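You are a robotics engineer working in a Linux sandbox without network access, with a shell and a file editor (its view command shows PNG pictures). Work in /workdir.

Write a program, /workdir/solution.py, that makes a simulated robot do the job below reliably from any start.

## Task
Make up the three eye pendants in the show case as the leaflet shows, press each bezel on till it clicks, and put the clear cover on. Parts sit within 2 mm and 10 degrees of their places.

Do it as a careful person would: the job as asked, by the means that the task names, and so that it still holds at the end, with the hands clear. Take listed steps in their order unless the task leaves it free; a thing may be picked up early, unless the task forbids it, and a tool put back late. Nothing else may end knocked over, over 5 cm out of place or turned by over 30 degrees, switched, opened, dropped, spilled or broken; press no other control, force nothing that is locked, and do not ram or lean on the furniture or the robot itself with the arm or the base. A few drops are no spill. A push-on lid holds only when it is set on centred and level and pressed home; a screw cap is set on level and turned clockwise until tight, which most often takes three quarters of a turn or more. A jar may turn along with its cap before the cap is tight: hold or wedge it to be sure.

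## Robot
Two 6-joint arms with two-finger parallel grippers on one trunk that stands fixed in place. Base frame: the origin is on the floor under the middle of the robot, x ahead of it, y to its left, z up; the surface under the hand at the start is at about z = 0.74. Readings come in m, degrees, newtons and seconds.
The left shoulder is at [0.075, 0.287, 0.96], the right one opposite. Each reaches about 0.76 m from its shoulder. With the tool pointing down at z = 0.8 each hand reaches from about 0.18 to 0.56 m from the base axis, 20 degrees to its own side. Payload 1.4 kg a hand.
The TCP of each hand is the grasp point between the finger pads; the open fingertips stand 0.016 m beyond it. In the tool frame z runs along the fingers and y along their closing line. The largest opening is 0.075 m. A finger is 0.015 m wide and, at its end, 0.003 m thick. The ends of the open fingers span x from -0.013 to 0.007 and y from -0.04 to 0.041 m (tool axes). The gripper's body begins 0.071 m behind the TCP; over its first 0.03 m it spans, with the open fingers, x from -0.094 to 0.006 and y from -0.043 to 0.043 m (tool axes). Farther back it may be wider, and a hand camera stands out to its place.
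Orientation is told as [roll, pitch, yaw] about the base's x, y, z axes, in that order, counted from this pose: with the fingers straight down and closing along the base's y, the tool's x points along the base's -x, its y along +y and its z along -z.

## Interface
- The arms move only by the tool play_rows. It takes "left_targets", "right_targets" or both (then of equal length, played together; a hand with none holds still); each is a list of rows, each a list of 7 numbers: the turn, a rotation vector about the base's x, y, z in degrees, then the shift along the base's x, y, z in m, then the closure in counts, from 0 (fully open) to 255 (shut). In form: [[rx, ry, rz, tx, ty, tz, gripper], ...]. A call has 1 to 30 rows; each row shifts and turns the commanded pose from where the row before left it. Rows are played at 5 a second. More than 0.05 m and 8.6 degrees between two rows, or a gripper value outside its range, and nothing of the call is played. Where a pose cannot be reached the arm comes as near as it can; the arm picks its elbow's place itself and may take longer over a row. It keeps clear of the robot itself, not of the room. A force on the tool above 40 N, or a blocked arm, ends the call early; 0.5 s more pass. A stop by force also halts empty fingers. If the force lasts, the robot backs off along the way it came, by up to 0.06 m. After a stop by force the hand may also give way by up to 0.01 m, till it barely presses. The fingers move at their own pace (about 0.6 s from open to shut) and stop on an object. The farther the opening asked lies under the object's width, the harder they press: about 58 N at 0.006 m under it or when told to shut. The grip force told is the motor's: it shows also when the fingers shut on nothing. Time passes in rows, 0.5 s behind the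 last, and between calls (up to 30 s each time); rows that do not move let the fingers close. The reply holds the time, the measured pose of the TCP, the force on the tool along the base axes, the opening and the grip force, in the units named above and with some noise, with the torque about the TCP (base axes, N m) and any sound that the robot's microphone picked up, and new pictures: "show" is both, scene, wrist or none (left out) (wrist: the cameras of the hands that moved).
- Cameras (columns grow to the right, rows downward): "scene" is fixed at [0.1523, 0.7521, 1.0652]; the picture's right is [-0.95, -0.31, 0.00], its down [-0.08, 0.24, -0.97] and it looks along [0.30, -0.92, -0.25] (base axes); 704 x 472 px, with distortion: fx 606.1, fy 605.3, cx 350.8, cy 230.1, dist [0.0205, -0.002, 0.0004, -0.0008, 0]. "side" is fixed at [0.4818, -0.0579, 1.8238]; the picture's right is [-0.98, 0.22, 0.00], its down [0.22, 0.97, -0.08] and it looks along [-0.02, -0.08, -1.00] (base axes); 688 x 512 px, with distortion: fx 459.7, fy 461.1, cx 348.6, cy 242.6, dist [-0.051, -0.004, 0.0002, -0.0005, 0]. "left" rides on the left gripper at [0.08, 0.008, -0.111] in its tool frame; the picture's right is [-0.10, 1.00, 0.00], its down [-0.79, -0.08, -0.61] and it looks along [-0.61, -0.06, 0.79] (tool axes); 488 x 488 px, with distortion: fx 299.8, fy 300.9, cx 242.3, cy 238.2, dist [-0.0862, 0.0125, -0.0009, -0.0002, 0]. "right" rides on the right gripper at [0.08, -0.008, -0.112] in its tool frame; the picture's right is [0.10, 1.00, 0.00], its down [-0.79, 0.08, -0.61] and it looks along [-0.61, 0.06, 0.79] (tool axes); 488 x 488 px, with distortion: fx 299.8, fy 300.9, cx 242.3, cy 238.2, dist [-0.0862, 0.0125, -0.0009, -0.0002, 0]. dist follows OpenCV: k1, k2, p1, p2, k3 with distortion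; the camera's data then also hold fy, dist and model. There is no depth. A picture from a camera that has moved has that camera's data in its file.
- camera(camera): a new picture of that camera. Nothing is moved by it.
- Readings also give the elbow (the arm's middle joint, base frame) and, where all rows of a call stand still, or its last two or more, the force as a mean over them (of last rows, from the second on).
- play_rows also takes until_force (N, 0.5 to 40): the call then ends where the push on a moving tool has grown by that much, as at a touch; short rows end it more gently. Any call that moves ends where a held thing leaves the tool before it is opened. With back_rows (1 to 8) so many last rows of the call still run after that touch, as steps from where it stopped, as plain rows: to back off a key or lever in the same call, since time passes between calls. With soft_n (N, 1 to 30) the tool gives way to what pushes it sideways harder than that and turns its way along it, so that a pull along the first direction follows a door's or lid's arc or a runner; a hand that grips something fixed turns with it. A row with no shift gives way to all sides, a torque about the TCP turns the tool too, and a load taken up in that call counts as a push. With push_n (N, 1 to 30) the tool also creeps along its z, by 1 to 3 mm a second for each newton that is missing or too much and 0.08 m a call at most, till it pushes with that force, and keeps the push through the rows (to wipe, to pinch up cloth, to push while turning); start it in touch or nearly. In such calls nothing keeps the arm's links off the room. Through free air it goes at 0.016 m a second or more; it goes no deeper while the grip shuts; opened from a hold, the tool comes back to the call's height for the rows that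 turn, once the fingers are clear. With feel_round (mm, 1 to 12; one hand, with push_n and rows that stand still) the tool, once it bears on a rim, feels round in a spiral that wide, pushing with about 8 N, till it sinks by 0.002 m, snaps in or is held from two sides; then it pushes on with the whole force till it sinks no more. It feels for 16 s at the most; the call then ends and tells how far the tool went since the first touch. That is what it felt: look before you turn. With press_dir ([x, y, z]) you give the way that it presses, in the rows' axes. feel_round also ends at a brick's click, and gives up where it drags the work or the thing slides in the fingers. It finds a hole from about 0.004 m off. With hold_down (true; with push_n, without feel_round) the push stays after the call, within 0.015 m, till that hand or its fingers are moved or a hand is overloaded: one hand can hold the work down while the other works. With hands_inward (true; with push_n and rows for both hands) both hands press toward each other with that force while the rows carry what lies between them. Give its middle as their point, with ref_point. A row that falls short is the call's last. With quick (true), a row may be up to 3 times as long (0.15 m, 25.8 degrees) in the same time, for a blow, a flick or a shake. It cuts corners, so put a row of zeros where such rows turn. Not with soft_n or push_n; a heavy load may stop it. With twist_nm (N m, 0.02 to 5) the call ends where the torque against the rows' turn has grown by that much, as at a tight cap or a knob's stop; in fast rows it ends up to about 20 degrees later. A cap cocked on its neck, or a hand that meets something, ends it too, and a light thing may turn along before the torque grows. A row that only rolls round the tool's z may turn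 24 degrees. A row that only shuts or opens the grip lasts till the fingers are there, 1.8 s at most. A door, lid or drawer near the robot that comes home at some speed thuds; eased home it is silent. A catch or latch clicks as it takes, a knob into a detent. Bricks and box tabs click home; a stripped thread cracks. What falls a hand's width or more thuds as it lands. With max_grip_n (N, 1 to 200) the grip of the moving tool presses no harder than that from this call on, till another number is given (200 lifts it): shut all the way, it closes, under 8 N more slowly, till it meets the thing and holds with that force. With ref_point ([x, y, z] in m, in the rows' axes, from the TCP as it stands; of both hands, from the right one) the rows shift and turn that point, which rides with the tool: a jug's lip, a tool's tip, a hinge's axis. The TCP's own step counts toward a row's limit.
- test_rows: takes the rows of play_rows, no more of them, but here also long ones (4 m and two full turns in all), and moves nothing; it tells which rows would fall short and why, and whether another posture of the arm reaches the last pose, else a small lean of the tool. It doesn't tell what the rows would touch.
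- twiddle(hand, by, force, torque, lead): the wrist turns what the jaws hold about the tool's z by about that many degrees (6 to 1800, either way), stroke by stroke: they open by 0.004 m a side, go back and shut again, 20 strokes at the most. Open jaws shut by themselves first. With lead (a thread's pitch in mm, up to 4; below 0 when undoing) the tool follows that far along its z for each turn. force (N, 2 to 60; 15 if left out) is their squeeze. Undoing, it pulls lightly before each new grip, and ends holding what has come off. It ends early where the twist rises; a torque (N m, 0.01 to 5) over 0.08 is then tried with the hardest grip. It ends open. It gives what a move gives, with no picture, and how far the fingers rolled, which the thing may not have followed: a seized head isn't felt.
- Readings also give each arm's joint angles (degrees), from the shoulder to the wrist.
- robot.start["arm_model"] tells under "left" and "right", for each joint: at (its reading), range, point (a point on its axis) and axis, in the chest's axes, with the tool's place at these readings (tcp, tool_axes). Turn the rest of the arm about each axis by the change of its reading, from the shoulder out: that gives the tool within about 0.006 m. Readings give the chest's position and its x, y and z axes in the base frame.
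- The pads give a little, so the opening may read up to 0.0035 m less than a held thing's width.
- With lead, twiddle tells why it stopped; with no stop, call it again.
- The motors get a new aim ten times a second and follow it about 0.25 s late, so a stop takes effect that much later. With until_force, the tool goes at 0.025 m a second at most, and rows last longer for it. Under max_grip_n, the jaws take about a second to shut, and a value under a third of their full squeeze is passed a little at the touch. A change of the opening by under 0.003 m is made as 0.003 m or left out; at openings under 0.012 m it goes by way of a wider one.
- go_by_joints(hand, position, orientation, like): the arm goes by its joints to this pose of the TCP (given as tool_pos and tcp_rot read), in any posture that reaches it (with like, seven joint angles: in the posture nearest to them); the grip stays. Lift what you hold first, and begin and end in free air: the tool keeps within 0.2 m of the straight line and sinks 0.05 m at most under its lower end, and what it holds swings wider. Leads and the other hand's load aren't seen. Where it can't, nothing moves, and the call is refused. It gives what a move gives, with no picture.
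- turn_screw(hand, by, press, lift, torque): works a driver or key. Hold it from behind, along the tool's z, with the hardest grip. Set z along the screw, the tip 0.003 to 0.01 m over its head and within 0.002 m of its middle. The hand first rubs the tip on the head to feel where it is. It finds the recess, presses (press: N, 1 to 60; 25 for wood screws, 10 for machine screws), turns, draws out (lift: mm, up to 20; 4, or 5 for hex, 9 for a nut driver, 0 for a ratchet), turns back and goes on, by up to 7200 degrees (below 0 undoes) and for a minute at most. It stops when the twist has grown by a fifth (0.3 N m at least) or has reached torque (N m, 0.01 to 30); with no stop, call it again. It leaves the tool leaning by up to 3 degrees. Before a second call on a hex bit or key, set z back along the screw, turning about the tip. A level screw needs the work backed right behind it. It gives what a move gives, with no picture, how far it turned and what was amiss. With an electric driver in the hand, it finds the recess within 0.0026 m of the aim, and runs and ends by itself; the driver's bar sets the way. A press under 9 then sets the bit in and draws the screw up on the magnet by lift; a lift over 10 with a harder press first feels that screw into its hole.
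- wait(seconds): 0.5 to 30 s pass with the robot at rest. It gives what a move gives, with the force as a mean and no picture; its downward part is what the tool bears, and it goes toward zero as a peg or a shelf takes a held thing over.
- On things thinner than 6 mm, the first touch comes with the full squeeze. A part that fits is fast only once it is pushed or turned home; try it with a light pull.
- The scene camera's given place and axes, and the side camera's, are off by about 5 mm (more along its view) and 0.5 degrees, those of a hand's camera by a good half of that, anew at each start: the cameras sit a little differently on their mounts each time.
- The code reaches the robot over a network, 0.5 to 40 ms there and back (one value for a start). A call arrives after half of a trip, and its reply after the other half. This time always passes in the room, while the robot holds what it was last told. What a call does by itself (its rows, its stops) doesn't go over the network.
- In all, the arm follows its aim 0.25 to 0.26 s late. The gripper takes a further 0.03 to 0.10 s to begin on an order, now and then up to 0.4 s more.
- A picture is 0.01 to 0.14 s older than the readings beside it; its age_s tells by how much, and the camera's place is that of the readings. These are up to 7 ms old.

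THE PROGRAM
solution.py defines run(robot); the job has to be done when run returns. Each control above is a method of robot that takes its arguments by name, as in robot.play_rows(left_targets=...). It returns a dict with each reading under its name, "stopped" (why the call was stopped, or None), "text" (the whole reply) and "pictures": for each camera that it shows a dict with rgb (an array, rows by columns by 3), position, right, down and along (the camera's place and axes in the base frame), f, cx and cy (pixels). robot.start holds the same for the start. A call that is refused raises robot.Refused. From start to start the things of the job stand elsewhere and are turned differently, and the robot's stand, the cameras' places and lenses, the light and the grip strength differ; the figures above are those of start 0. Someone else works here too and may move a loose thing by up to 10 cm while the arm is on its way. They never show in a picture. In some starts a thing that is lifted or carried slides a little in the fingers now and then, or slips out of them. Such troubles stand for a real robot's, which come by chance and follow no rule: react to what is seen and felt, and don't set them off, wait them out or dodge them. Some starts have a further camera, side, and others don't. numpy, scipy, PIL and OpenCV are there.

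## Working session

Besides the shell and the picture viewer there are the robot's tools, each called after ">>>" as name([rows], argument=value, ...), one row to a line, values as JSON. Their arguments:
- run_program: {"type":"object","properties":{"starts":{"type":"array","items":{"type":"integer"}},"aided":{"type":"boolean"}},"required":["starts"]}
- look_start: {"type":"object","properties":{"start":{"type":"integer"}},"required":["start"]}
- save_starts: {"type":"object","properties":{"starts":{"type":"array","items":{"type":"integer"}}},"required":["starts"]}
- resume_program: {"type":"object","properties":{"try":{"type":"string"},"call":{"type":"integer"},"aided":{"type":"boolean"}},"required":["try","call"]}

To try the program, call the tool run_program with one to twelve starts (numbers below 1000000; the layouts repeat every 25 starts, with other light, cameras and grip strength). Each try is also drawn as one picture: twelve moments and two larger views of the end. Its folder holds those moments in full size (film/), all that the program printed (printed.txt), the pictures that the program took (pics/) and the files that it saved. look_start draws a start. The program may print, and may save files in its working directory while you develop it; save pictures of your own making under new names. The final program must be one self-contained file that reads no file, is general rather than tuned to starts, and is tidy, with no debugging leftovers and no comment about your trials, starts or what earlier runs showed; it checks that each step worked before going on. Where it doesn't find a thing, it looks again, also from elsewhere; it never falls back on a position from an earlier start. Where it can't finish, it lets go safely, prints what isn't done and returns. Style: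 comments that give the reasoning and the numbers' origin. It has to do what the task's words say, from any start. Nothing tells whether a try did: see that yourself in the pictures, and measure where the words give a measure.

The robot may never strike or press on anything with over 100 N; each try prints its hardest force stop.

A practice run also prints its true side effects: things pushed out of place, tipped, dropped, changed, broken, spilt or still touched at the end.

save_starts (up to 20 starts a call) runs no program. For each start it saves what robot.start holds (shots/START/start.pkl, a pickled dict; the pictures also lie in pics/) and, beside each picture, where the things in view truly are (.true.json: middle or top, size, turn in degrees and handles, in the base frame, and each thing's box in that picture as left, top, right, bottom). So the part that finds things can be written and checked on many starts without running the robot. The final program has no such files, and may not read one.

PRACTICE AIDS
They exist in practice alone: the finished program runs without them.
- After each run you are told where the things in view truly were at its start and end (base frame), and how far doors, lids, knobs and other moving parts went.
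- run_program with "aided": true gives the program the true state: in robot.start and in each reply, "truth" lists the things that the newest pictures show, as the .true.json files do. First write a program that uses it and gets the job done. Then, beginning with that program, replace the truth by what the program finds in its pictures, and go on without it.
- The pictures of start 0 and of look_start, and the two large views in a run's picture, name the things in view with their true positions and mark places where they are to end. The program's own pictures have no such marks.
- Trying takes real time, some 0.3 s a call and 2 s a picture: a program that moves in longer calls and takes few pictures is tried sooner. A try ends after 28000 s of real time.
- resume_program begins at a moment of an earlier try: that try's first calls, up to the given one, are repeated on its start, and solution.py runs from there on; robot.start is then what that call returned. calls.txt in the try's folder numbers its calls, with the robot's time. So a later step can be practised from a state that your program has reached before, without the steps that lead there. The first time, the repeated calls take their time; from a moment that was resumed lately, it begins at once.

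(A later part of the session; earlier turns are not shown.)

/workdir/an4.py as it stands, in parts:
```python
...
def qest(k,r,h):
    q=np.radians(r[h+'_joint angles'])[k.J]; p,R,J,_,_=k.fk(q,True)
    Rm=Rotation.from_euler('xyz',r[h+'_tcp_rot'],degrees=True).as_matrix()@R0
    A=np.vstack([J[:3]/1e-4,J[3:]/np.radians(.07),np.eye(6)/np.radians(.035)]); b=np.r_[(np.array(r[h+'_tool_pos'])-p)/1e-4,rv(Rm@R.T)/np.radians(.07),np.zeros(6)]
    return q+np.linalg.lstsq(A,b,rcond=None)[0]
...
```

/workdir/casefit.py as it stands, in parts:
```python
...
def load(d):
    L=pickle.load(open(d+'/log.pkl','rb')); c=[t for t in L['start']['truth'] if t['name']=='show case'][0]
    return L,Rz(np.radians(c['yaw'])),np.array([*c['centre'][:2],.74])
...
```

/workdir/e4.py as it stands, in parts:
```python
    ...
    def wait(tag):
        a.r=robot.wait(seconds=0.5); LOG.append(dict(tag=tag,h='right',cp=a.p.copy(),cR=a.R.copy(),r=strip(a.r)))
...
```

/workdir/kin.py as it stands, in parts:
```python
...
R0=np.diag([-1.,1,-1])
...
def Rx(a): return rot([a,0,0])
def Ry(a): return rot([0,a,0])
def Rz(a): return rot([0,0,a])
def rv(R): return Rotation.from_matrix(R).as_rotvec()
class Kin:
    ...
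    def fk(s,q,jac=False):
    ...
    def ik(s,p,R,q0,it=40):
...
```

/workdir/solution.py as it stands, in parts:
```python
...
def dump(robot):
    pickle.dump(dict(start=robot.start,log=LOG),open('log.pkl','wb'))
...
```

```bash
cd /workdir; grep -v -E '^(left_|chest|right_(elbow|grasp|gripper|joint|moment|tool|tcp|wrist)|right joints|time)' runs/009_start0/out.txt | cut -c1-170
```

```text
grip       t=1.4 p [ 0.3305 -0.2156  0.9985] err [ 0.1 -0.2  0. ] [ 0.  -0.  -0.1] F [0.2, -0.5, -0.1] w 0.0334 0.1 
up         t=3.1 p [ 0.3345 -0.2142  0.8326] err [4.1 1.2 2.6] [ 0.2 -0.6  0. ] F [0.5, 0.4, 0.6] w 0.0334 0.1 
pre        t=4.5 p [ 0.4085 -0.274   0.8281] err [-0.6  1.6  2.1] [ 0.2 -0.3 -0.1] F [-2.9, -0.4, 0.1] w 0.0334 0.0 
pre        t=5.4 p [ 0.4112 -0.2744  0.7776] err [2.1 1.2 6.6] [ 0.2 -0.5 -0.1] F [0.1, -0.1, 1.1] w 0.0334 0.1 
step       t=6.5 p [ 0.4113 -0.2737  0.7732] err [2.2 1.9 5.2] [ 0.2 -0.5 -0.1] F [0.2, 0.8, 0.5] w 0.0334 0.0 
step       t=7.6 p [ 0.4114 -0.274   0.7702] err [2.3 1.6 5.2] [ 0.2 -0.5 -0.1] F [0.8, 0.5, 1.0] w 0.0334 0.2 
step       t=8.7 p [ 0.4118 -0.2732  0.7677] err [2.7 2.4 5.7] [ 0.2 -0.6  0. ] F [0.9, -0.2, 0.6] w 0.0334 0.0 
step       t=9.8 p [ 0.4119 -0.2738  0.7648] err [2.8 1.8 5.8] [ 0.2 -0.5 -0.1] F [0.9, -0.5, 0.5] w 0.0334 0.0 
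step       t=10.9 p [ 0.4123 -0.274   0.762 ] err [3.2 1.6 6. ] [ 0.2 -0.5 -0.1] F [-0.4, -0.1, 1.2] w 0.0334 0.0 
step       t=12.0 p [ 0.4116 -0.2742  0.7588] err [2.5 1.4 5.8] [ 0.2 -0.5 -0.1] F [0.9, -0.5, 0.7] w 0.0334 0.1 
step       t=13.1 p [ 0.4115 -0.2742  0.7556] err [2.4 1.4 5.6] [ 0.2 -0.4 -0.1] F [-1.3, 0.6, 2.2] w 0.0334 0.0 
step       t=14.2 p [ 0.4114 -0.2742  0.7555] err [2.3 1.4 8.5] [ 0.2 -0.4 -0.1] F [0.0, 0.7, 3.5] w 0.0334 0.1 
step       t=15.3 p [ 0.4114 -0.2738  0.7554] err [ 2.3  1.8 11.4] [ 0.2 -0.4 -0.1] F [-0.3, -0.7, 5.7] w 0.0334 0.1 
step       t=16.4 p [ 0.4114 -0.274   0.7552] err [ 2.3  1.6 14.2] [ 0.2 -0.3 -0.1] F [-1.1, 0.0, 7.2] w 0.0334 0.1 
step       t=17.5 p [ 0.4114 -0.274   0.7551] err [ 2.3  1.6 17.1] [ 0.2 -0.3 -0.1] F [-1.9, -0.5, 8.6] w 0.0334 0.1 
step       t=18.6 p [ 0.4114 -0.2739  0.7551] err [ 2.3  1.7 20.1] [ 0.2 -0.3 -0.1] F [-1.7, -1.1, 10.6] w 0.0334 0.1 
step       t=19.7 p [ 0.4112 -0.2737  0.7551] err [ 2.1  1.9 23.1] [ 0.2 -0.3  0. ] F [-1.1, -0.9, 11.6] w 0.0334 0.0 
step       t=20.8 p [ 0.4112 -0.2739  0.755 ] err [ 2.1  1.7 26. ] [ 0.2 -0.2 -0.1] F [-2.9, -0.6, 13.6] w 0.0334 0.0 
step       t=21.9 p [ 0.4113 -0.274   0.7548] err [ 2.2  1.6 28.8] [ 0.2 -0.1 -0.1] F [-2.4, -0.4, 15.9] w 0.0334 0.1 
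step       t=23.0 p [ 0.4113 -0.2736  0.7547] err [ 2.2  2.  31.7] [ 0.2 -0.1  0. ] F [-3.1, -1.0, 16.1] w 0.0334 0.1 
step       t=24.1 p [ 0.4113 -0.2736  0.7546] err [ 2.2  2.  34.6] [ 0.3  0.  -0. ] F [-4.0, -0.8, 18.7] w 0.0334 0.1 
step       t=25.2 p [ 0.4117 -0.2738  0.7543] err [ 2.6  1.8 37.3] [ 0.3  0.  -0. ] F [-2.8, -2.3, 20.2] w 0.0334 0.0 
step       t=26.4 p [ 0.4117 -0.2738  0.7541] err [ 2.6  1.8 40.1] [ 0.4  0.1 -0. ] F [-3.1, -0.8, 23.1] w 0.0334 0.1 
step       t=27.5 p [ 0.4117 -0.2737  0.7541] err [ 2.6  1.9 43.1] [ 0.4  0.2 -0. ] F [-3.9, -1.9, 23.2] w 0.0334 0.1 
step       t=28.6 p [ 0.4118 -0.2738  0.7539] err [ 2.7  1.8 45.9] [ 0.6  0.4 -0. ] F [-3.5, -2.0, 25.2] w 0.0334 0.2 
right_mean force: [-3.53, -1.38, 25.2]
back       t=30.9 p [ 0.409  -0.2745  0.7711] err [-0.1  1.1 -4.9] [ 0.6  0.4 -0.1] F [1.2, 0.7, -0.4] w 0.0334 0.1 
pre        t=32.2 p [ 0.4131 -0.2739  0.7614] err [4.  1.7 5.4] [ 0.6 -0.7  0. ] F [0.2, 0.0, 0.4] w 0.0334 0.0 
push       t=35.7 p [ 0.412  -0.2739  0.7541] err [ 2.9  1.7 -1.9] [ 0.7  0.3 -0. ] F [-2.9, -0.4, 24.1] w 0.0334 0.0 
right_mean force: [-2.71, -1.08, 17.92]
still      t=36.8 p [ 0.412  -0.2739  0.754 ] err [ 2.9  1.7 -2. ] [ 0.7  0.3 -0. ] F [-3.2, -0.6, 23.4] w 0.0334 0.1 
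back       t=38.9 p [ 0.4101 -0.2737  0.7558] err [  1.    1.9 -50.2] [ 0.6  0.2 -0. ] F [2.4, 0.7, -1.5] w 0.0334 0.0 
up         t=39.6 p [ 0.4039 -0.2735  0.7789] err [ -5.2   2.1 -51.1] [0.5 0.9 0.1] F [1.0, 0.9, -1.6] w 0.0334 0.0 
pre        t=40.7 p [ 0.4029 -0.2753  0.776 ] err [ -0.8   0.7 -49. ] [0.2 0.8 0.2] F [2.7, -0.4, -0.9] w 0.0334 0.1 
pre        t=41.6 p [ 0.408  -0.2753  0.7521] err [  4.3   0.7 -17.9] [ 0.3 -0.8  0.2] F [-9.8, -2.4, 29.6] w 0.0331 0.1 
step       t=42.7 p [ 0.4078 -0.2753  0.7519] err [  4.1   0.7 -15.1] [ 0.3 -0.7  0.2] F [-10.4, -2.1, 29.2] w 0.0331 0.0 
right_mean force: [-10.56, -2.31, 29.57]
back       t=43.8 p [ 0.4078 -0.2753  0.7523] err [  4.1   0.7 -22.7] [ 0.3 -0.7  0.2] F [-7.1, -2.2, 23.3] w 0.0334 0.0 
pre        t=45.2 p [ 0.4075 -0.2751  0.753 ] err [ 3.8  0.9 -2. ] [ 0.4 -0.3  0.1] F [0.0, 0.6, 2.7] w 0.0334 0.5 stopped in row 5 (right hand): the force on the tool pa
push       t=48.7 p [ 0.4078 -0.2749  0.7521] err [ 4.1  1.1 -2.9] [ 0.5 -0.4  0.2] F [-9.1, -3.8, 25.0] w 0.0334 0.0 
right_mean force: [-8.15, -1.95, 22.77]
stops so far: 1, the hardest at 41 N
still      t=49.8 p [ 0.4078 -0.2749  0.7521] err [ 4.1  1.1 -2.9] [ 0.5 -0.4  0.2] F [-9.9, -2.3, 25.2] w 0.0334 0.1 
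back       t=51.9 p [ 0.4031 -0.2751  0.771 ] err [ -0.6   0.9 -34. ] [0.5 0.5 0.2] F [0.3, 0.1, -1.0] w 0.0334 0.1 
up         t=52.6 p [ 0.4042 -0.2751  0.7965] err [  0.5   0.9 -33.5] [0.5 0.3 0.2] F [-0.2, -0.1, -0.1] w 0.0334 0.0 
pre        t=54.5 p [ 0.5478 -0.3842  0.7976] err [  0.8   1.7 -27.4] [ 0.1 -0.8  0.7] F [-3.1, 1.6, -0.2] w 0.0334 0.0 
pre        t=55.4 p [ 0.5537 -0.3852  0.7537] err [  6.7   0.7 -16.3] [ 0.2 -1.   0.4] F [-0.9, 0.5, 7.6] w 0.0334 0.1 
step       t=56.5 p [ 0.5536 -0.3848  0.7535] err [  6.6   1.1 -13.5] [ 0.2 -1.   0.5] F [-2.7, 0.6, 7.0] w 0.0334 0.0 
step       t=57.7 p [ 0.5535 -0.3851  0.7535] err [  6.5   0.8 -10.5] [ 0.2 -1.   0.4] F [-1.9, 0.4, 6.9] w 0.0334 0.0 
step       t=58.8 p [ 0.5535 -0.3852  0.7533] err [ 6.5  0.7 -7.7] [ 0.3 -1.1  0.5] F [-2.3, 0.1, 8.0] w 0.0334 0.0 
step       t=59.9 p [ 0.5535 -0.3851  0.7532] err [ 6.5  0.8 -4.8] [ 0.3 -1.1  0.5] F [-3.6, 1.1, 8.9] w 0.0334 0.1 
step       t=61.0 p [ 0.5538 -0.3847  0.7532] err [ 6.8  1.2 -1.8] [ 0.3 -1.1  0.6] F [-4.5, 0.2, 9.9] w 0.0334 0.0 
step       t=62.1 p [ 0.5537 -0.3849  0.7531] err [6.7 1.  1.1] [ 0.3 -1.1  0.5] F [-4.6, 1.0, 11.8] w 0.0334 0.1 
step       t=63.2 p [ 0.5538 -0.3847  0.753 ] err [6.8 1.2 4. ] [ 0.3 -1.1  0.6] F [-5.9, 0.5, 12.1] w 0.0334 0.1 
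step       t=64.3 p [ 0.5538 -0.385   0.7528] err [6.8 0.9 6.8] [ 0.4 -1.1  0.5] F [-8.2, 1.7, 13.5] w 0.0334 0.2 
step       t=65.4 p [ 0.5538 -0.3849  0.7527] err [6.8 1.  9.7] [ 0.4 -1.1  0.5] F [-8.8, 0.0, 15.0] w 0.0334 0.1 
step       t=66.5 p [ 0.5538 -0.3838  0.7523] err [ 6.8  2.1 12.3] [ 0.4 -1.   0.6] F [-9.3, 0.4, 15.3] w 0.0334 0.0 
step       t=67.6 p [ 0.5538 -0.3843  0.7522] err [ 6.8  1.6 15.2] [ 0.5 -0.9  0.6] F [-10.2, 0.4, 18.1] w 0.0334 0.1 
step       t=68.7 p [ 0.5537 -0.3848  0.7523] err [ 6.7  1.1 18.3] [ 0.5 -0.8  0.5] F [-11.4, 1.4, 20.4] w 0.0334 0.0 
step       t=69.8 p [ 0.5538 -0.3846  0.7522] err [ 6.8  1.3 21.2] [ 0.5 -0.7  0.5] F [-11.1, 1.7, 20.5] w 0.0334 0.1 
step       t=70.9 p [ 0.5538 -0.3844  0.7521] err [ 6.8  1.5 24.1] [ 0.5 -0.7  0.5] F [-10.8, 1.5, 20.5] w 0.0334 0.0 
step       t=72.0 p [ 0.5537 -0.3845  0.752 ] err [ 6.7  1.4 27. ] [ 0.5 -0.7  0.5] F [-11.4, 1.8, 21.7] w 0.0334 0.0 
step       t=73.1 p [ 0.5538 -0.3848  0.7519] err [ 6.8  1.1 29.9] [ 0.6 -0.5  0.5] F [-12.3, 1.9, 22.8] w 0.0334 0.1 
step       t=74.2 p [ 0.5538 -0.3844  0.7516] err [ 6.8  1.5 32.6] [ 0.6 -0.5  0.6] F [-13.2, 2.1, 25.3] w 0.0334 0.0 
right_mean force: [-13.06, 1.58, 25.4]
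stops so far: 1, the hardest at 41 N
back       t=76.3 p [ 0.5537 -0.3849  0.754 ] err [  6.7   1.  -21. ] [ 0.5 -0.7  0.4] F [0.7, 0.2, 4.1] w 0.0334 0.1 
pre        t=77.6 p [ 0.5537 -0.3849  0.7532] err [ 6.7  1.  -1.8] [ 0.5 -0.7  0.4] F [-3.4, 0.1, 10.8] w 0.0334 0.2 
push       t=81.2 p [ 0.5537 -0.3855  0.7516] err [ 6.7  0.4 -3.4] [ 0.6 -0.4  0.4] F [-13.1, 1.5, 25.0] w 0.0334 0.0 
right_mean force: [-11.03, 1.61, 21.6]
stops so far: 1, the hardest at 41 N
still      t=82.3 p [ 0.5537 -0.3855  0.7516] err [ 6.7  0.4 -3.4] [ 0.6 -0.4  0.4] F [-12.7, 2.9, 25.0] w 0.0334 0.0 
back       t=84.4 p [ 0.5537 -0.3852  0.7539] err [  6.7   0.7 -51.1] [ 0.7 -0.5  0.5] F [-1.3, 0.6, 6.5] w 0.0334 0.0 
up         t=85.1 p [ 0.5488 -0.3845  0.7573] err [  1.8   1.4 -72.7] [0.8 0.5 0.4] F [2.6, -0.7, -0.8] w 0.0334 0.0 
pre        t=86.6 p [ 0.6404 -0.4752  0.7654] err [ -3.7   3.4 -57.7] [0.2 0.2 0.7] F [-5.1, 0.9, 0.9] w 0.0334 0.1 
pre        t=87.5 p [ 0.6475 -0.4763  0.751 ] err [  3.4   2.3 -17.1] [ 0.2 -0.5  0.8] F [-13.2, 3.2, 13.3] w 0.0334 0.1 
step       t=88.6 p [ 0.6473 -0.4768  0.7505] err [  3.2   1.8 -14.6] [ 0.4 -0.1  0.8] F [-15.7, 4.0, 17.2] w 0.0334 0.2 
step       t=89.7 p [ 0.6471 -0.4773  0.7504] err [  3.    1.3 -11.7] [0.5 0.1 0.8] F [-15.8, 5.7, 17.3] w 0.0334 0.0 
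step       t=90.8 p [ 0.6472 -0.4772  0.7503] err [ 3.1  1.4 -8.8] [0.5 0.2 0.8] F [-15.6, 5.5, 17.7] w 0.0334 0.1 
step       t=91.9 p [ 0.6475 -0.4766  0.7503] err [ 3.4  2.  -5.8] [0.6 0.5 0.8] F [-15.9, 4.3, 19.3] w 0.0334 0.1 
step       t=93.0 p [ 0.6475 -0.4769  0.7501] err [ 3.4  1.7 -3. ] [0.6 0.5 0.8] F [-17.7, 5.0, 21.3] w 0.0334 0.1 
step       t=94.1 p [ 0.6475 -0.4769  0.75  ] err [ 3.4  1.7 -0.1] [0.6 0.6 0.8] F [-18.8, 4.9, 22.7] w 0.0334 0.0 
step       t=95.2 p [ 0.6473 -0.4777  0.7499] err [3.2 0.9 2.8] [0.7 0.6 0.7] F [-17.9, 5.7, 22.4] w 0.0334 0.1 
step       t=96.3 p [ 0.6474 -0.4774  0.7497] err [3.3 1.2 5.6] [0.7 0.6 0.8] F [-19.7, 6.1, 23.8] w 0.0334 0.0 
step       t=97.4 p [ 0.6474 -0.4776  0.7496] err [3.3 1.  8.5] [0.7 0.7 0.7] F [-20.8, 6.3, 24.6] w 0.0334 0.2 
right_mean force: [-20.98, 6.27, 25.35]
stops so far: 1, the hardest at 41 N
back       t=99.1 p [ 0.6474 -0.4769  0.7513] err [  3.3   1.7 -21.8] [0.7 0.7 0.8] F [-8.9, 2.8, 15.9] w 0.0334 0.1 
pre        t=100.6 p [ 0.6475 -0.4771  0.75  ] err [ 3.4  1.5 -3.1] [0.7 0.7 0.8] F [-17.8, 5.3, 21.5] w 0.0334 0.0 
push       t=104.1 p [ 0.6475 -0.4773  0.7495] err [ 3.4  1.3 -3.6] [0.8 1.1 0.7] F [-21.2, 6.6, 25.8] w 0.0334 0.1 
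right_mean force: [-20.35, 6.04, 24.27]
stops so far: 1, the hardest at 41 N
still      t=105.3 p [ 0.6475 -0.4773  0.7496] err [ 3.4  1.3 -3.5] [0.8 1.1 0.7] F [-20.2, 6.8, 26.2] w 0.0334 0.1 
back       t=107.4 p [ 0.6473 -0.4764  0.7521] err [  3.2   2.2 -51. ] [0.6 0.3 0.8] F [-4.4, 1.4, 8.8] w 0.0334 0.0 
```

```bash
cd /workdir; cat > an5.py <<'E'
import pickle,numpy as np
from kin import *
from an4 import qest
np.set_printoptions(precision=2,suppress=True,linewidth=170)
A=[];B=[]
for f in ['runs/009_start0','runs/005_start5','runs/005_start9','runs/005_start21']:
  L=pickle.load(open(f+'/log.pkl','rb'))
  rows=[]
  for i,e in enumerate(L['log']):
    if e['tag']=='push':break
    h=e['h'];k=Kin(L['start']['arm_model'][h]);r=e['r'];q=qest(k,r,h);qc,er=k.ik(e['cp'],e['cR'],q);J=k.fk(q,True)[2]
    if er>1e-4: continue
    tau=-J.T@np.r_[r[h+'_wrist_force'],r[h+'_moment']]
    rows.append(np.r_[tau,np.degrees(qc-q)])
    if '009' in f and i>8 and i%2: print(tau,np.degrees(qc-q))
  rows=np.array(rows); print(f,[ (np.polyfit(np.radians(rows[:,6+j]),rows[:,j],1).round(2).tolist()) for j in range(6)])
E
python an5.py
```

```text
[ 0.23  0.38  0.42  0.15 -0.08 -0.01] [-0.08  0.77  0.35 -0.63  0.2  -0.19]
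[-0.25  1.15  0.53 -0.16  0.19 -0.03] [-0.08  1.07  0.52 -1.23  0.2  -0.19]
[-0.04  2.17  0.67 -0.57  0.16  0.  ] [-0.1   1.88  0.65 -2.2   0.21 -0.19]
[ 0.34  3.18  0.94 -0.86  0.    0.04] [-0.12  2.74  0.75 -3.16  0.21 -0.2 ]
[ 0.11  3.87  0.87 -1.34  0.15  0.04] [-0.12  3.56  0.87 -4.17  0.21 -0.2 ]
[ 0.25  4.62  1.12 -1.54  0.17  0.05] [-0.16  4.24  1.2  -5.38  0.22 -0.19]
[ 0.73  6.06  1.85 -1.65 -0.02  0.1 ] [-0.1   5.03  1.34 -6.36  0.31 -0.09]
[ 0.54  6.8   1.84 -2.09  0.11  0.09] [-0.08  5.8   1.53 -7.47  0.4  -0.09]
[-0.22  0.14  0.45  0.35  0.14 -0.02] [ 0.11 -0.94  0.26  0.29  0.6   0.01]
runs/009_start0 [[-27.97, 0.09], [71.26, -0.3], [78.65, -0.24], [16.4, 0.09], [13.68, 0.01], [10.86, 0.04]]
runs/005_start5 [[17.86, 0.02], [-16.08, -0.16], [23.0, -0.27], [-21.06, -0.19], [-0.75, 0.01], [4.57, 0.0]]
runs/005_start9 [[6.45, -0.01], [-12.05, -0.06], [33.65, 0.12], [-33.82, 0.03], [2.85, -0.0], [1.03, -0.0]]
runs/005_start21 [[7.57, -0.06], [-14.08, -0.18], [27.27, -0.24], [-24.71, -0.26], [0.46, 0.03], [4.62, -0.01]]
```

```bash
cd /workdir
python - <<'E'
import pickle,json,glob,cv2,numpy as np
L=pickle.load(open('runs/008_start0/log.pkl','rb'))['log']
for e in L[5:7]: print(e['r']['stopped'],[l for l in e['r']['text'].split('\n') if not l.startswith(('left_','right_','chest'))])
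im=np.full((1000,1300,3),255,np.uint8)
P=lambda x,y:(int(650-y*1000),int(1000-x*1000))
for g in np.arange(-.6,.7,.1): cv2.line(im,P(0,g),P(1,g),(230,230,230)); cv2.putText(im,'%.1f'%g,P(0.01,g),0,.4,(0,0,0))
for g in np.arange(0,1,.1): cv2.line(im,P(g,-1),P(g,1),(230,230,230)); cv2.putText(im,'%.1f'%g,P(g,.64),0,.4,(0,0,0))
for s in(.3,-.3):
    for r in(.2,.485,.62,.68): cv2.circle(im,P(.06,s),int(r*1000),(200,200,255))
names=set()
for s in range(25):
    T={}
    for f in glob.glob(f'shots/{s}/pics/*.true.json'):
        d=json.load(open(f)); d=d if isinstance(d,list) else d.get('things',d)
        for t in d: T[(t['name'],tuple(t['centre']))]=t
    for (n,c),t in T.items():
        names.add((n,tuple(t['size'])))
        col={'locket back':(0,160,200),'locket eye':(0,160,0),'snap bezel':(0,0,0),'show case':(0,0,200),'case cover':(200,100,0),'drying board':(100,150,200),'leaflet':(200,0,200)}.get(n,(150,150,150))
        if n in('locket back','locket eye','snap bezel'): cv2.circle(im,P(*c[:2]),8,col,1); cv2.putText(im,str(s),P(c[0]-.004,c[1]+.007),0,.3,col)
        else:
            a=np.radians(t['yaw']);R=np.array([[np.cos(a),-np.sin(a)],[np.sin(a),np.cos(a)]])
            C=np.array([[1,1],[1,-1],[-1,-1],[-1,1]])*t['size'][:2]/2@R.T+c[:2]
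            if n in('show case','case cover','drying board'): cv2.drawMarker(im,P(*c[:2]),col,0,12,2)
            else: cv2.polylines(im,[np.array([P(*p) for p in C])],True,col)
    S=pickle.load(open(f'shots/{s}/start.pkl','rb'))
    for h in('left','right'): cv2.drawMarker(im,P(*S[h+'_tool_pos'][:2]),(255,0,0),1,8)
cv2.imwrite('tmp/a.png',im); print(sorted(names))
E
```

```text
None ['time: 8.5', "left joints allow a turn about the tool's z of: [80.0, -20.0]"]
None ['time: 10.2', 'left hand out of reach, approached as far as the arm can: row 6 (row 6: joint 4 at its end (1 is at the shoulder); short by 0.003 m and 3.0 degrees)', "left joints allow a turn about the tool's z of: [120.0, -120.0]"]
[('case cover', (0.182, 0.074, 0.052)), ('clay eyelid', (0.104, 0.052, 0.034)), ('clay horn', (0.022, 0.022, 0.04)), ('dragon eye', (0.05, 0.05, 0.02)), ('drying board', (0.17, 0.05, 0.015)), ('locket back', (0.039, 0.048, 0.009)), ('locket eye', (0.03, 0.03, 0.012)), ('show case', (0.192, 0.086, 0.03)), ('snap bezel', (0.041, 0.041, 0.009))]
```

View /workdir/tmp/a.png

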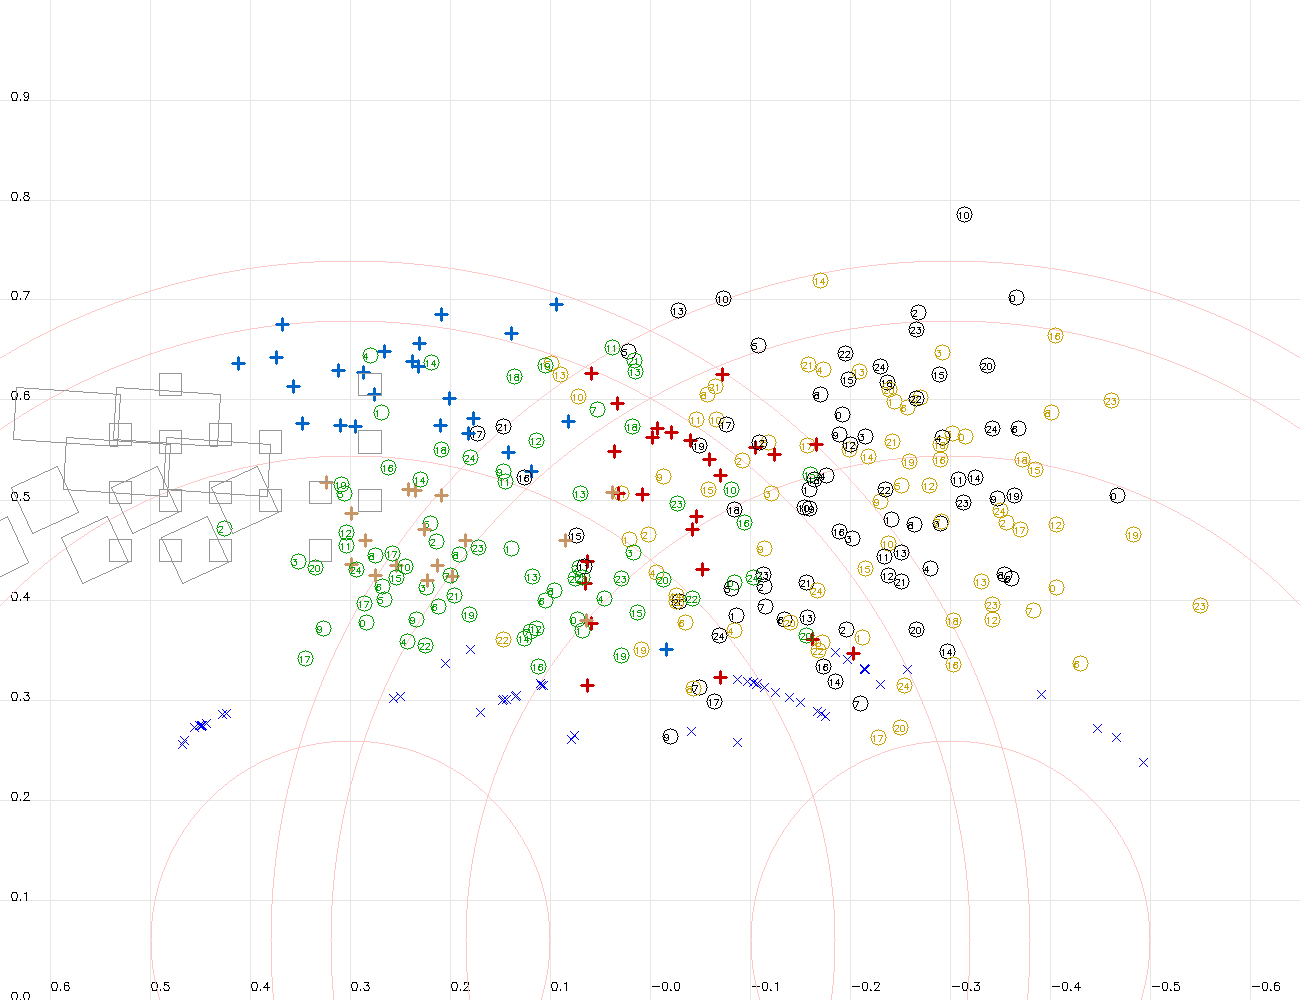

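```bash
cd /workdir; python - <<'E'
import pickle,numpy as np
from kin import *
np.set_printoptions(precision=4,suppress=True,linewidth=170)
S=pickle.load(open('shots/0/start.pkl','rb'))
for h in('left','right'):
    for k,v in S['arm_model'][h].items(): print(h,k,np.array(v).tolist())
print({k:(v if k!='rgb' else 0) for k,v in S['pictures']['right'].items()})
from scipy.optimize import least_squares
D=[]
for s in(5,9,10,21):
    for e in pickle.load(open(f'runs/005_start{s}/log.pkl','rb'))['log']:
        h=e['h'];r=e['r'];D.append((h,np.radians(r[h+'_joint angles'])[[0,1,3,4,5,6]],np.array(r[h+'_tool_pos']),Rotation.from_euler('xyz',r[h+'_tcp_rot'],degrees=True).as_matrix()@R0,r['chest position']))
def fk(q,sy,c):
    R=Rz(q[0]);p=np.array([c[0],sy*c[1],c[2]])+R@[c[3],0,0];R=R@Ry(q[1]);p=p+R@[0,0,c[4]];R=R@Ry(q[2]);p=p+R@[c[5],0,c[6]];R=R@Ry(q[3]);p=p+R@[0,0,c[7]];R=R@Rx(q[4])@Rz(q[5]);return p+R@[c[8],0,c[9]],R
c0=np.array([.06,.3,.96,.02,.264,-.06,.245,.0741,.044,.1662])
import itertools
for h,sy in(('left',1),('right',-1)):
    best=min(itertools.product((1,-1),repeat=3),key=lambda g:sum(np.linalg.norm(rv(fk((d[1]-[0,0,0,0,np.pi/2,0])*[g[0],1,1,1,g[1],g[2]],sy,c0)[1]@d[3].T)) for d in D if d[0]==h))
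    sg=np.array([best[0],1,1,1,best[1],best[2]])
    f=lambda c:np.array([np.r_[(p-d[2])*1e3,np.degrees(rv(R@d[3].T))] for d in D if d[0]==h for p,R in[fk((d[1]-[0,0,0,0,np.pi/2,0])*sg,sy,c)]])
    print(h,sg,f(c0).mean(0),f(c0).std(0)); c=least_squares(lambda c:f(c)[:,:3].ravel(),c0).x; print(c,f(c).std(0))
print(np.std([d[4] for d in D],0))
E
```

```text
left at [42.3, 13.49, 0.0, 88.19, 78.04, 90.47, 42.29]
left range [[-148.0, 173.0], [-88.0, 118.0], [0.0, 0.0], [2.0, 175.0], [-88.0, 88.0], [2.0, 178.0], [-118.0, 118.0]]
left point [[0.06, 0.3, -0.0409], [0.0748, 0.2865, 0.0], [0.0748, 0.2865, 0.0], [0.1203, 0.2451, 0.2567], [0.3068, 0.0754, 0.2659], [0.3363, 0.0486, 0.192], [0.3074, 0.0753, 0.1566]]
left axis [[0.0, 0.0, -1.0], [0.673, 0.7396, 0.0], [0.0, 0.0, 0.0], [0.673, 0.7396, 0.0], [0.673, 0.7396, 0.0], [0.7396, -0.673, 0.0049], [-0.0092, -0.0028, 1.0]]
left slides [False, False, False, False, False, False, False]
left tcp [0.2646, 0.0757, 0.0252]
left tool_axes [[-1.0, 0.0001, -0.0092], [0.0001, 1.0, 0.0028], [0.0092, 0.0028, -1.0]]
right at [14.91, 11.6, 0.0, 87.51, 80.64, 89.65, 14.82]
right range [[-148.0, 173.0], [-88.0, 118.0], [0.0, 0.0], [2.0, 175.0], [-88.0, 88.0], [2.0, 178.0], [-118.0, 118.0]]
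right point [[0.06, -0.3, -0.0409], [0.0793, -0.2948, 0.0], [0.0793, -0.2948, 0.0], [0.1306, -0.2812, 0.2586], [0.3736, -0.2165, 0.279], [0.4121, -0.2063, 0.2052], [0.374, -0.2162, 0.1697]]
right axis [[0.0, 0.0, 1.0], [-0.2572, 0.9664, 0.0], [0.0, 0.0, 0.0], [-0.2572, 0.9664, 0.0], [-0.2572, 0.9664, 0.0], [-0.9663, -0.2572, -0.0042], [0.0025, 0.007, -1.0]]
right slides [False, False, False, False, False, False, False]
right tcp [0.3303, -0.2154, 0.0386]
right tool_axes [[-1.0, -0.0015, -0.0025], [-0.0016, 1.0, 0.007], [0.0025, 0.007, -1.0]]
{'position': array([ 0.2491, -0.2238,  1.1108]), 'right': array([-0.0981,  0.9952,  0.0057]), 'down': array([0.7859, 0.074 , 0.614 ]), 'along': array([ 0.6106,  0.0648, -0.7893]), 'f': 299.8, 'cx': 242.3, 'cy': 238.2, 'fy': 300.9, 'dist': array([-0.0862,  0.0125, -0.0009, -0.0002,  0.    ]), 'model': 'radial', 'age_s': 0.049, 'rgb': 0}
left [-1  1  1  1 -1 -1] [ 0.0031  0.0129 -0.0108  0.0072  0.0013 -0.0008] [0.2489 0.2526 0.2579 0.0495 0.0605 0.0555]
[ 0.06    0.3     0.9597  0.0199  0.2641 -0.0602  0.245   0.074   0.044   0.1661] [0.2498 0.2505 0.2569 0.0495 0.0605 0.0555]
right [1 1 1 1 1 1] [ 0.0479  0.0117  0.0213  0.0015 -0.0059 -0.0054] [0.2436 0.2651 0.2678 0.0472 0.0486 0.0466]
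[ 0.0599  0.3     0.9597  0.0199  0.264  -0.0602  0.2451  0.074   0.044   0.1662] [0.2429 0.2643 0.2662 0.0472 0.0486 0.0466]
[0.0001 0.0001 0.0001]
```

```bash
mkdir -p /workdir/src && cd /workdir && cat > src/a_base.py <<'E'
"""Make up three eye pendants in the show case and put its cover on."""
import cv2
import numpy as np
from scipy.spatial.transform import Rotation

MM, DEG = 0.001, np.pi / 180
TABLE = 0.74
X, Y, Z = np.eye(3)


class Trouble(Exception):
    """A step did not come off; the message says what was seen or felt."""


# ---------------------------------------------------------------- geometry

def turn(axis, angle):
    """Rotation matrix about a unit axis; a stack of them for an array of angles."""
    cross = np.cross(np.eye(3), axis)
    angle = np.asarray(angle, float)[..., None, None]
    return np.eye(3) + np.sin(angle) * cross + (1 - np.cos(angle)) * (cross @ cross)


def frame(axes=np.eye(3), origin=(0, 0, 0)):
    """A 4 x 4 pose, or a stack of poses."""
    axes, origin = np.asarray(axes), np.asarray(origin)
    pose = np.zeros(np.broadcast_shapes(axes.shape[:-2], origin.shape[:-1]) + (4, 4))
    pose[..., :3, :3], pose[..., :3, 3], pose[..., 3, 3] = axes, origin, 1
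    return pose


def small(twist):
    """The pose that turns by twist[:3] and shifts by twist[3:]."""
    return frame(cv2.Rodrigues(np.array(twist[:3], float))[0], twist[3:])


def twist_of(pose):
    return np.r_[Rotation.from_matrix(pose[:3, :3]).as_rotvec(), pose[:3, 3]]


def carry(pose, points):
    return np.asarray(points) @ pose[:3, :3].T + pose[:3, 3]


def wrap(angle, period=2 * np.pi):
    return (angle + period / 2) % period - period / 2


def heading(vector):
    return np.arctan2(vector[..., 1], vector[..., 0])


def level(angle):
    """The level unit vector with this heading."""
    return np.stack([np.cos(angle), np.sin(angle), np.zeros_like(angle)], -1)


def hand_axes(yaw, lean):
    """Tool axes with a level closing line and the fingers leaning out along the heading yaw."""
    return turn(Z, yaw) @ turn(Y, np.pi - np.asarray(lean))


inv, norm = np.linalg.inv, np.linalg.norm

# ---------------------------------------------------------------- the arm's links

# Link lengths and ranges are those of robot.start["arm_model"].
SHOULDER = np.array([0.06, 0.3, 0.9598])
JOINT_AXES = [Z, Y, Y, Y, X, Z]
LINKS = np.array([[0.02, 0, 0], [0, 0, 0.264], [-0.0602, 0, 0.245], [0, 0, 0.074],
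                  [0, 0, 0], [0.044, 0, 0.1662]])
# The ranges are cut short by the few degrees that friction and a press add to a motor's aim.
LOWEST = np.array([-100, -30, 27, -78, -75, -110]) * DEG
HIGHEST = np.array([100, 110, 165, 82, 75, 110]) * DEG


def link_frames(side, q):
    """The frame behind each of the six joints, and the tool's."""
    axes, origin, frames = np.eye(3), SHOULDER * [1, side, 1], []
    for axis, angle, link in zip(JOINT_AXES, q, LINKS):
        axes = axes @ turn(axis, angle)
        frames.append(frame(axes, origin))
        origin = origin + axes @ link
    return frames + [frame(axes, origin)]


def tool_pose(side, q):
    return link_frames(side, q)[-1]


def jacobian(side, q, point=(0, 0, 0)):
    """Turn and shift of a point of the tool for a unit turn of each joint (base axes)."""
    *frames, tool = link_frames(side, q)
    axes = np.array([f[:3, :3] @ axis for f, axis in zip(frames, JOINT_AXES)])
    levers = carry(tool, point) - np.array([f[:3, 3] for f in frames])
    return np.vstack([axes.T, np.cross(axes, levers).T])


def solve_joints(side, pose):
    """Joint angles for a tool pose (or a stack); a pose too far away gives a straight elbow."""
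    axes = pose[..., :3, :3]
    wrist = pose[..., :3, 3] - axes @ LINKS[5] - SHOULDER * [1, side, 1]
    swing = heading(wrist)
    axes = turn(Z, -swing) @ axes
    tilt = -np.arcsin(np.clip(axes[..., 1, 2], -1, 1))
    pitch = np.arctan2(axes[..., 0, 2], axes[..., 2, 2]) % (2 * np.pi)
    roll = heading((turn(X, -tilt) @ turn(Y, -pitch) @ axes)[..., 0])
    out = norm(wrist[..., :2], axis=-1) - LINKS[0, 0] - LINKS[3, 2] * np.sin(pitch)
    up = wrist[..., 2] - LINKS[3, 2] * np.cos(pitch)
    upper, fore = LINKS[1, 2], norm(LINKS[2])
    bend = np.arccos(np.clip((out**2 + up**2 - upper**2 - fore**2) / (2 * upper * fore), -1, 1))
    lift = np.arctan2(out, up) - np.arctan2(fore * np.sin(bend), upper + fore * np.cos(bend))
    elbow = bend + np.arctan2(-LINKS[2, 0], LINKS[2, 2])
    return np.stack([swing, lift, elbow, pitch - lift - elbow, tilt, roll], -1)


def in_range(q):
    return ((q >= LOWEST) & (q <= HIGHEST)).all(-1)


E
cat > e7.py <<'E'
import pickle
class A:
    def __init__(s,robot,name):
        s.robot,s.name=robot,name; s.side=1 if name=='left' else -1; s.closure=0; s.take(robot.start); s.aim=s.q.copy()
    def take(s,r):
        s.r=r;n=s.name
        q=(np.delete(r[n+'_joint angles'],2)-[0,0,0,0,90,0])*DEG*np.where([1,0,0,0,1,1],-s.side,1)
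        told=frame(Rotation.from_euler('xyz',r[n+'_tcp_rot'],degrees=True).as_matrix()@turn(Y,np.pi),r[n+'_tool_pos']); own=tool_pose(s.side,q)
        miss=np.r_[twist_of(told@inv(own))[:3],(told-own)[:3,3]]; w=1/np.repeat([.06*DEG,.1*MM],3)
        s.q=q+np.linalg.lstsq(np.vstack([jacobian(s.side,q)*w[:,None],np.eye(6)/(.035*DEG)]),np.r_[miss*w,np.zeros(6)],rcond=None)[0]
    def play(s,aims,**kw):
        rows=[]
        for aim in aims:
            a,b=tool_pose(s.side,s.aim),tool_pose(s.side,aim); n=int(max(1,np.ceil(np.abs(aim-s.aim).max()/(4*DEG))))
            for q in np.linspace(s.aim,aim,n+1)[1:]:
                b=tool_pose(s.side,q); rows.append([*(twist_of(b@inv(a))[:3]/DEG),*(b-a)[:3,3],s.closure]); a=b
            s.aim=aim
        for i in range(0,len(rows),30): s.take(s.robot.play_rows(**{s.name+'_targets':np.array(rows[i:i+30]).tolist()},**kw))
def run(robot):
    a=A(robot,'right'); out=[]; rng=np.random.default_rng(0)
    band=np.array([.2,.9,.5,.4,.4,.4])*DEG
    for r,psi,lean in((.33,40,15),(.48,0,20),(.62,0,36)):
        az=-8*DEG; T=frame(hand_axes(az+psi*DEG,lean*DEG),[.06+r*np.cos(az),-.3+r*np.sin(az),.83]); q0=solve_joints(-1,T); q0[2]=max(q0[2],29*DEG)
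        a.play([q0]*2)
        for var,(mask,back,nret,hold) in enumerate((([1]*6,1.5,1,2),([1]*6,1.5,3,2),([1]*6,1.5,6,2),([1]*6,3,3,2),([0,0,0,1,1,1],1.5,1,2),([0,0,0,1,1,1],1.5,4,2),([1,0,1,1,1,1],1.5,3,2))):
            mask=np.array(mask); lag=band.copy()
            for i in range(7):
                qs=np.where(mask,q0+rng.normal(0,.2*DEG,6),a.q); park=np.where(mask,qs+lag-band,a.aim)
                b=park-mask*(back*DEG+band); e=park+mask*band
                a.play([b,b]+list(np.linspace(b,e,nret+1)[1:])+[e]*hold+[park]); err=a.q-qs
                out.append((r,var,i,qs,err,e-a.q)); lag=np.where(mask,lag-err*(1 if i==0 else .5),lag)
            q1=a.q; a.take(robot.wait(seconds=2)); out.append((r,var,-1,q1,a.q-q1,a.aim-a.q))
    pickle.dump(out,open('log.pkl','wb'))
E
cat src/a_base.py e7.py > solution.py
```

```text
(no output)
```

>>> run_program(starts=[0,1,4], aided=true)

```text
start 0: the program crashed; ended at 4 s after 2 calls; force stops 0; side effects: none; picture: runs/010_start0/film.png
truly, at the start (base frame, m): show case middle [0.56, -0.04, 0.755], turned -82.0 degrees; locket back middle [0.564, -0.315, 0.744], turned -163.0 degrees; locket eye middle [0.418, -0.084, 0.746], turned -24.0 degrees; locket back middle [0.358, -0.172, 0.744], turned 165.0 degrees; locket eye middle [0.378, 0.284, 0.75], turned 85.0 degrees; locket back middle [0.413, -0.406, 0.744], turned -103.0 degrees; locket eye middle [0.381, 0.073, 0.746], turned 158.0 degrees; case cover middle [0.575, 0.21, 0.766], turned -75.0 degrees; snap bezel middle [0.703, -0.366, 0.745], turned -13.0 degrees; snap bezel middle [0.586, -0.192, 0.745], turned 145.0 degrees; snap bezel middle [0.505, -0.467, 0.745], turned -143.0 degrees; drying board middle [0.424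, 0.198, 0.747], turned -82.0 degrees
truly, at the end (base frame, m): show case middle [0.56, -0.04, 0.755], turned -82.0 degrees; locket back middle [0.564, -0.315, 0.744], turned -163.0 degrees; locket eye middle [0.418, -0.084, 0.746], turned -24.0 degrees; locket back middle [0.358, -0.172, 0.744], turned 165.0 degrees; locket eye middle [0.378, 0.284, 0.75], turned 85.0 degrees; locket back middle [0.413, -0.406, 0.744], turned -103.0 degrees; locket eye middle [0.381, 0.073, 0.746], turned 158.0 degrees; case cover middle [0.575, 0.21, 0.766], turned -75.0 degrees; snap bezel middle [0.703, -0.366, 0.745], turned -13.0 degrees; snap bezel middle [0.586, -0.192, 0.745], turned 145.0 degrees; snap bezel middle [0.505, -0.467, 0.745], turned -143.0 degrees; drying board middle [0.424, 0.198, 0.747], turned -82.0 degrees
Traceback (most recent call last):
  File "solution.py", line 150, in run
    a.play([b,b]+list(np.linspace(b,e,nret+1)[1:])+[e]*hold+[park]); err=a.q-qs
    ~~~~~~^^^^^^^^^^^^^^^^^^^^^^^^^^^^^^^^^^^^^^^^^^^^^^^^^^^^^^^^^
  File "solution.py", line 138, in play
    for i in range(0,len(rows),30): s.take(s.robot.play_rows(**{s.name+'_targets':np.array(rows[i:i+30]).tolist()},**kw))
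                                           ~~~~~~~~~~~~~~~~~^^^^^^^^^^^^^^^^^^^^^^^^^^^^^^^^^^^^^^^^^^^^^^^^^^^^^^^^^^^^
Refused: row 3 steps farther than a row can; nothing moved

start 1: the program crashed; ended at 5 s after 2 calls; force stops 0; side effects: none; picture: runs/010_start1/film.png
truly, at the start (base frame, m): show case middle [0.563, -0.002, 0.755], turned -88.0 degrees; locket back middle [0.363, -0.212, 0.744], turned 84.0 degrees; locket eye middle [0.588, 0.269, 0.746], turned -84.0 degrees; locket back middle [0.599, -0.244, 0.744], turned 87.0 degrees; locket eye middle [0.452, 0.139, 0.746], turned -128.0 degrees; locket back middle [0.461, 0.021, 0.744], turned -108.0 degrees; locket eye middle [0.37, 0.068, 0.746], turned 81.0 degrees; case cover middle [0.643, 0.374, 0.766], turned -20.0 degrees; snap bezel middle [0.511, -0.159, 0.745], turned 132.0 degrees; snap bezel middle [0.481, -0.241, 0.745], turned 22.0 degrees; snap bezel middle [0.385, -0.086, 0.745], turned 148.0 degrees; drying board middle [0.46, 0.285, 0.747], turned -90.0 degrees; clay horn middle [0.45, 0.53, 0.76], turned -90.0 degrees; clay horn middle [0.508, 0.53, 0.76], turned -90.0 degrees
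truly, at the end (base frame, m): show case middle [0.563, -0.002, 0.755], turned -88.0 degrees; locket back middle [0.363, -0.212, 0.744], turned 84.0 degrees; locket eye middle [0.588, 0.269, 0.746], turned -84.0 degrees; locket back middle [0.599, -0.244, 0.744], turned 87.0 degrees; locket eye middle [0.452, 0.139, 0.746], turned -128.0 degrees; locket back middle [0.461, 0.021, 0.744], turned -108.0 degrees; locket eye middle [0.37, 0.068, 0.746], turned 81.0 degrees; case cover middle [0.643, 0.374, 0.766], turned -20.0 degrees; snap bezel middle [0.511, -0.159, 0.745], turned 132.0 degrees; snap bezel middle [0.481, -0.241, 0.745], turned 22.0 degrees; snap bezel middle [0.385, -0.086, 0.745], turned 148.0 degrees; drying board middle [0.46, 0.285, 0.747], turned -90.0 degrees; clay horn middle [0.45, 0.53, 0.76], turned -90.0 degrees; clay horn middle [0.508, 0.53, 0.76], turned -90.0 degrees
Traceback (most recent call last):
  File "solution.py", line 150, in run
    a.play([b,b]+list(np.linspace(b,e,nret+1)[1:])+[e]*hold+[park]); err=a.q-qs
    ~~~~~~^^^^^^^^^^^^^^^^^^^^^^^^^^^^^^^^^^^^^^^^^^^^^^^^^^^^^^^^^
  File "solution.py", line 138, in play
    for i in range(0,len(rows),30): s.take(s.robot.play_rows(**{s.name+'_targets':np.array(rows[i:i+30]).tolist()},**kw))
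                                           ~~~~~~~~~~~~~~~~~^^^^^^^^^^^^^^^^^^^^^^^^^^^^^^^^^^^^^^^^^^^^^^^^^^^^^^^^^^^^
Refused: row 3 steps farther than a row can; nothing moved

start 4: the program crashed; ended at 4 s after 2 calls; force stops 0; side effects: none; picture: runs/010_start4/film.png
truly, at the start (base frame, m): show case middle [0.597, 0.033, 0.755], turned -112.0 degrees; locket back middle [0.37, -0.084, 0.744], turned 176.0 degrees; locket eye middle [0.359, 0.243, 0.751], turned 53.0 degrees; locket back middle [0.631, -0.173, 0.744], turned -16.0 degrees; locket eye middle [0.402, 0.046, 0.746], turned -1.0 degrees; locket back middle [0.428, -0.006, 0.744], turned -56.0 degrees; locket eye middle [0.645, 0.28, 0.746], turned 129.0 degrees; case cover middle [0.637, 0.412, 0.766], turned -147.0 degrees; snap bezel middle [0.432, -0.28, 0.745], turned 105.0 degrees; snap bezel middle [0.525, -0.176, 0.745], turned 3.0 degrees; snap bezel middle [0.563, -0.292, 0.745], turned 175.0 degrees; drying board middle [0.436, 0.299, 0.747], turned -122.0 degrees
truly, at the end (base frame, m): show case middle [0.597, 0.033, 0.755], turned -112.0 degrees; locket back middle [0.37, -0.084, 0.744], turned 176.0 degrees; locket eye middle [0.359, 0.243, 0.751], turned 53.0 degrees; locket back middle [0.631, -0.173, 0.744], turned -16.0 degrees; locket eye middle [0.402, 0.046, 0.746], turned -1.0 degrees; locket back middle [0.428, -0.006, 0.744], turned -56.0 degrees; locket eye middle [0.645, 0.28, 0.746], turned 129.0 degrees; case cover middle [0.637, 0.412, 0.766], turned -147.0 degrees; snap bezel middle [0.432, -0.28, 0.745], turned 105.0 degrees; snap bezel middle [0.525, -0.176, 0.745], turned 3.0 degrees; snap bezel middle [0.563, -0.292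, 0.745], turned 175.0 degrees; drying board middle [0.436, 0.299, 0.747], turned -122.0 degrees
Traceback (most recent call last):
  File "solution.py", line 150, in run
    a.play([b,b]+list(np.linspace(b,e,nret+1)[1:])+[e]*hold+[park]); err=a.q-qs
    ~~~~~~^^^^^^^^^^^^^^^^^^^^^^^^^^^^^^^^^^^^^^^^^^^^^^^^^^^^^^^^^
  File "solution.py", line 138, in play
    for i in range(0,len(rows),30): s.take(s.robot.play_rows(**{s.name+'_targets':np.array(rows[i:i+30]).tolist()},**kw))
                                           ~~~~~~~~~~~~~~~~~^^^^^^^^^^^^^^^^^^^^^^^^^^^^^^^^^^^^^^^^^^^^^^^^^^^^^^^^^^^^
Refused: row 3 steps farther than a row can; nothing moved
```

```bash
cd /workdir && python - <<'E'
s=open('e7.py').read()
s=s.replace("n=int(max(1,np.ceil(np.abs(aim-s.aim).max()/(4*DEG))))","""n=1
            while True:
                P=[tool_pose(s.side,q) for q in np.linspace(s.aim,aim,n+1)]
                if all(norm((v-u)[:3,3])<.045 and norm(twist_of(v@inv(u))[:3])<8*DEG for u,v in zip(P,P[1:])): break
                n+=1""")
open('e7.py','w').write(s)
E
cat > mock.py <<'E'
import pickle,numpy as np,runpy,sys
from scipy.spatial.transform import Rotation
B=runpy.run_path('/workdir/src/a_base.py')
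class Mock:
    class Refused(Exception): pass
    def __init__(s,n=0):
        s.start=pickle.load(open(f'/workdir/shots/{n}/start.pkl','rb')); s.r=dict(s.start); s.n=0;s.rows=0
        s.T={h:B['frame'](Rotation.from_euler('xyz',s.r[h+'_tcp_rot'],degrees=True).as_matrix()@np.diag([-1,1,-1]),s.r[h+'_tool_pos']) for h in('left','right')}
    def play_rows(s,**k):
        s.n+=1; s.r=dict(s.r,stopped=None,text='')
        for h,sd in(('left',1),('right',-1)):
            rows=k.get(h+'_targets')
            if not rows: continue
            assert len(rows)<=30; s.rows+=len(rows)
            for r in rows:
                assert np.linalg.norm(r[:3])<8.6 and np.linalg.norm(r[3:6])<.05,r
                T=s.T[h]; T[:3,:3]=Rotation.from_rotvec(r[:3],degrees=True).as_matrix()@T[:3,:3]; T[:3,3]+=r[3:6]
                q=B['solve_joints'](sd,T); qd=np.degrees(q)
                if np.abs(B['tool_pose'](sd,q)-T).max()>1e-3 or abs(qd[3])>88 or abs(qd[5])>118: print('OUT',h,qd.round(),T[:3,3])
                if T[2,3]<.745: print('LOW',T[:3,3])
            s.r[h+'_tool_pos']=T[:3,3].tolist(); s.r[h+'_tcp_rot']=Rotation.from_matrix(T[:3,:3]@np.diag([-1,1,-1])).as_euler('xyz',degrees=True).tolist()
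            s.r[h+'_joint angles']=np.insert(qd*np.where([1,0,0,0,1,1],-sd,1)+[0,0,0,0,90,0],2,0).tolist()
        return s.r
    def wait(s,**k): return s.r
    def camera(s,camera): return s.r
if __name__=='__main__':
    import os; os.chdir('/workdir/tmp')
    for n in sys.argv[1:] or [0]:
        m=Mock(int(n)); runpy.run_path('/workdir/solution.py')['run'](m); print('calls',m.n,'rows',m.rows)
E
cat src/a_base.py e7.py > solution.py; python mock.py | sort | uniq | tail
```

```text
calls 150 rows 1255
```

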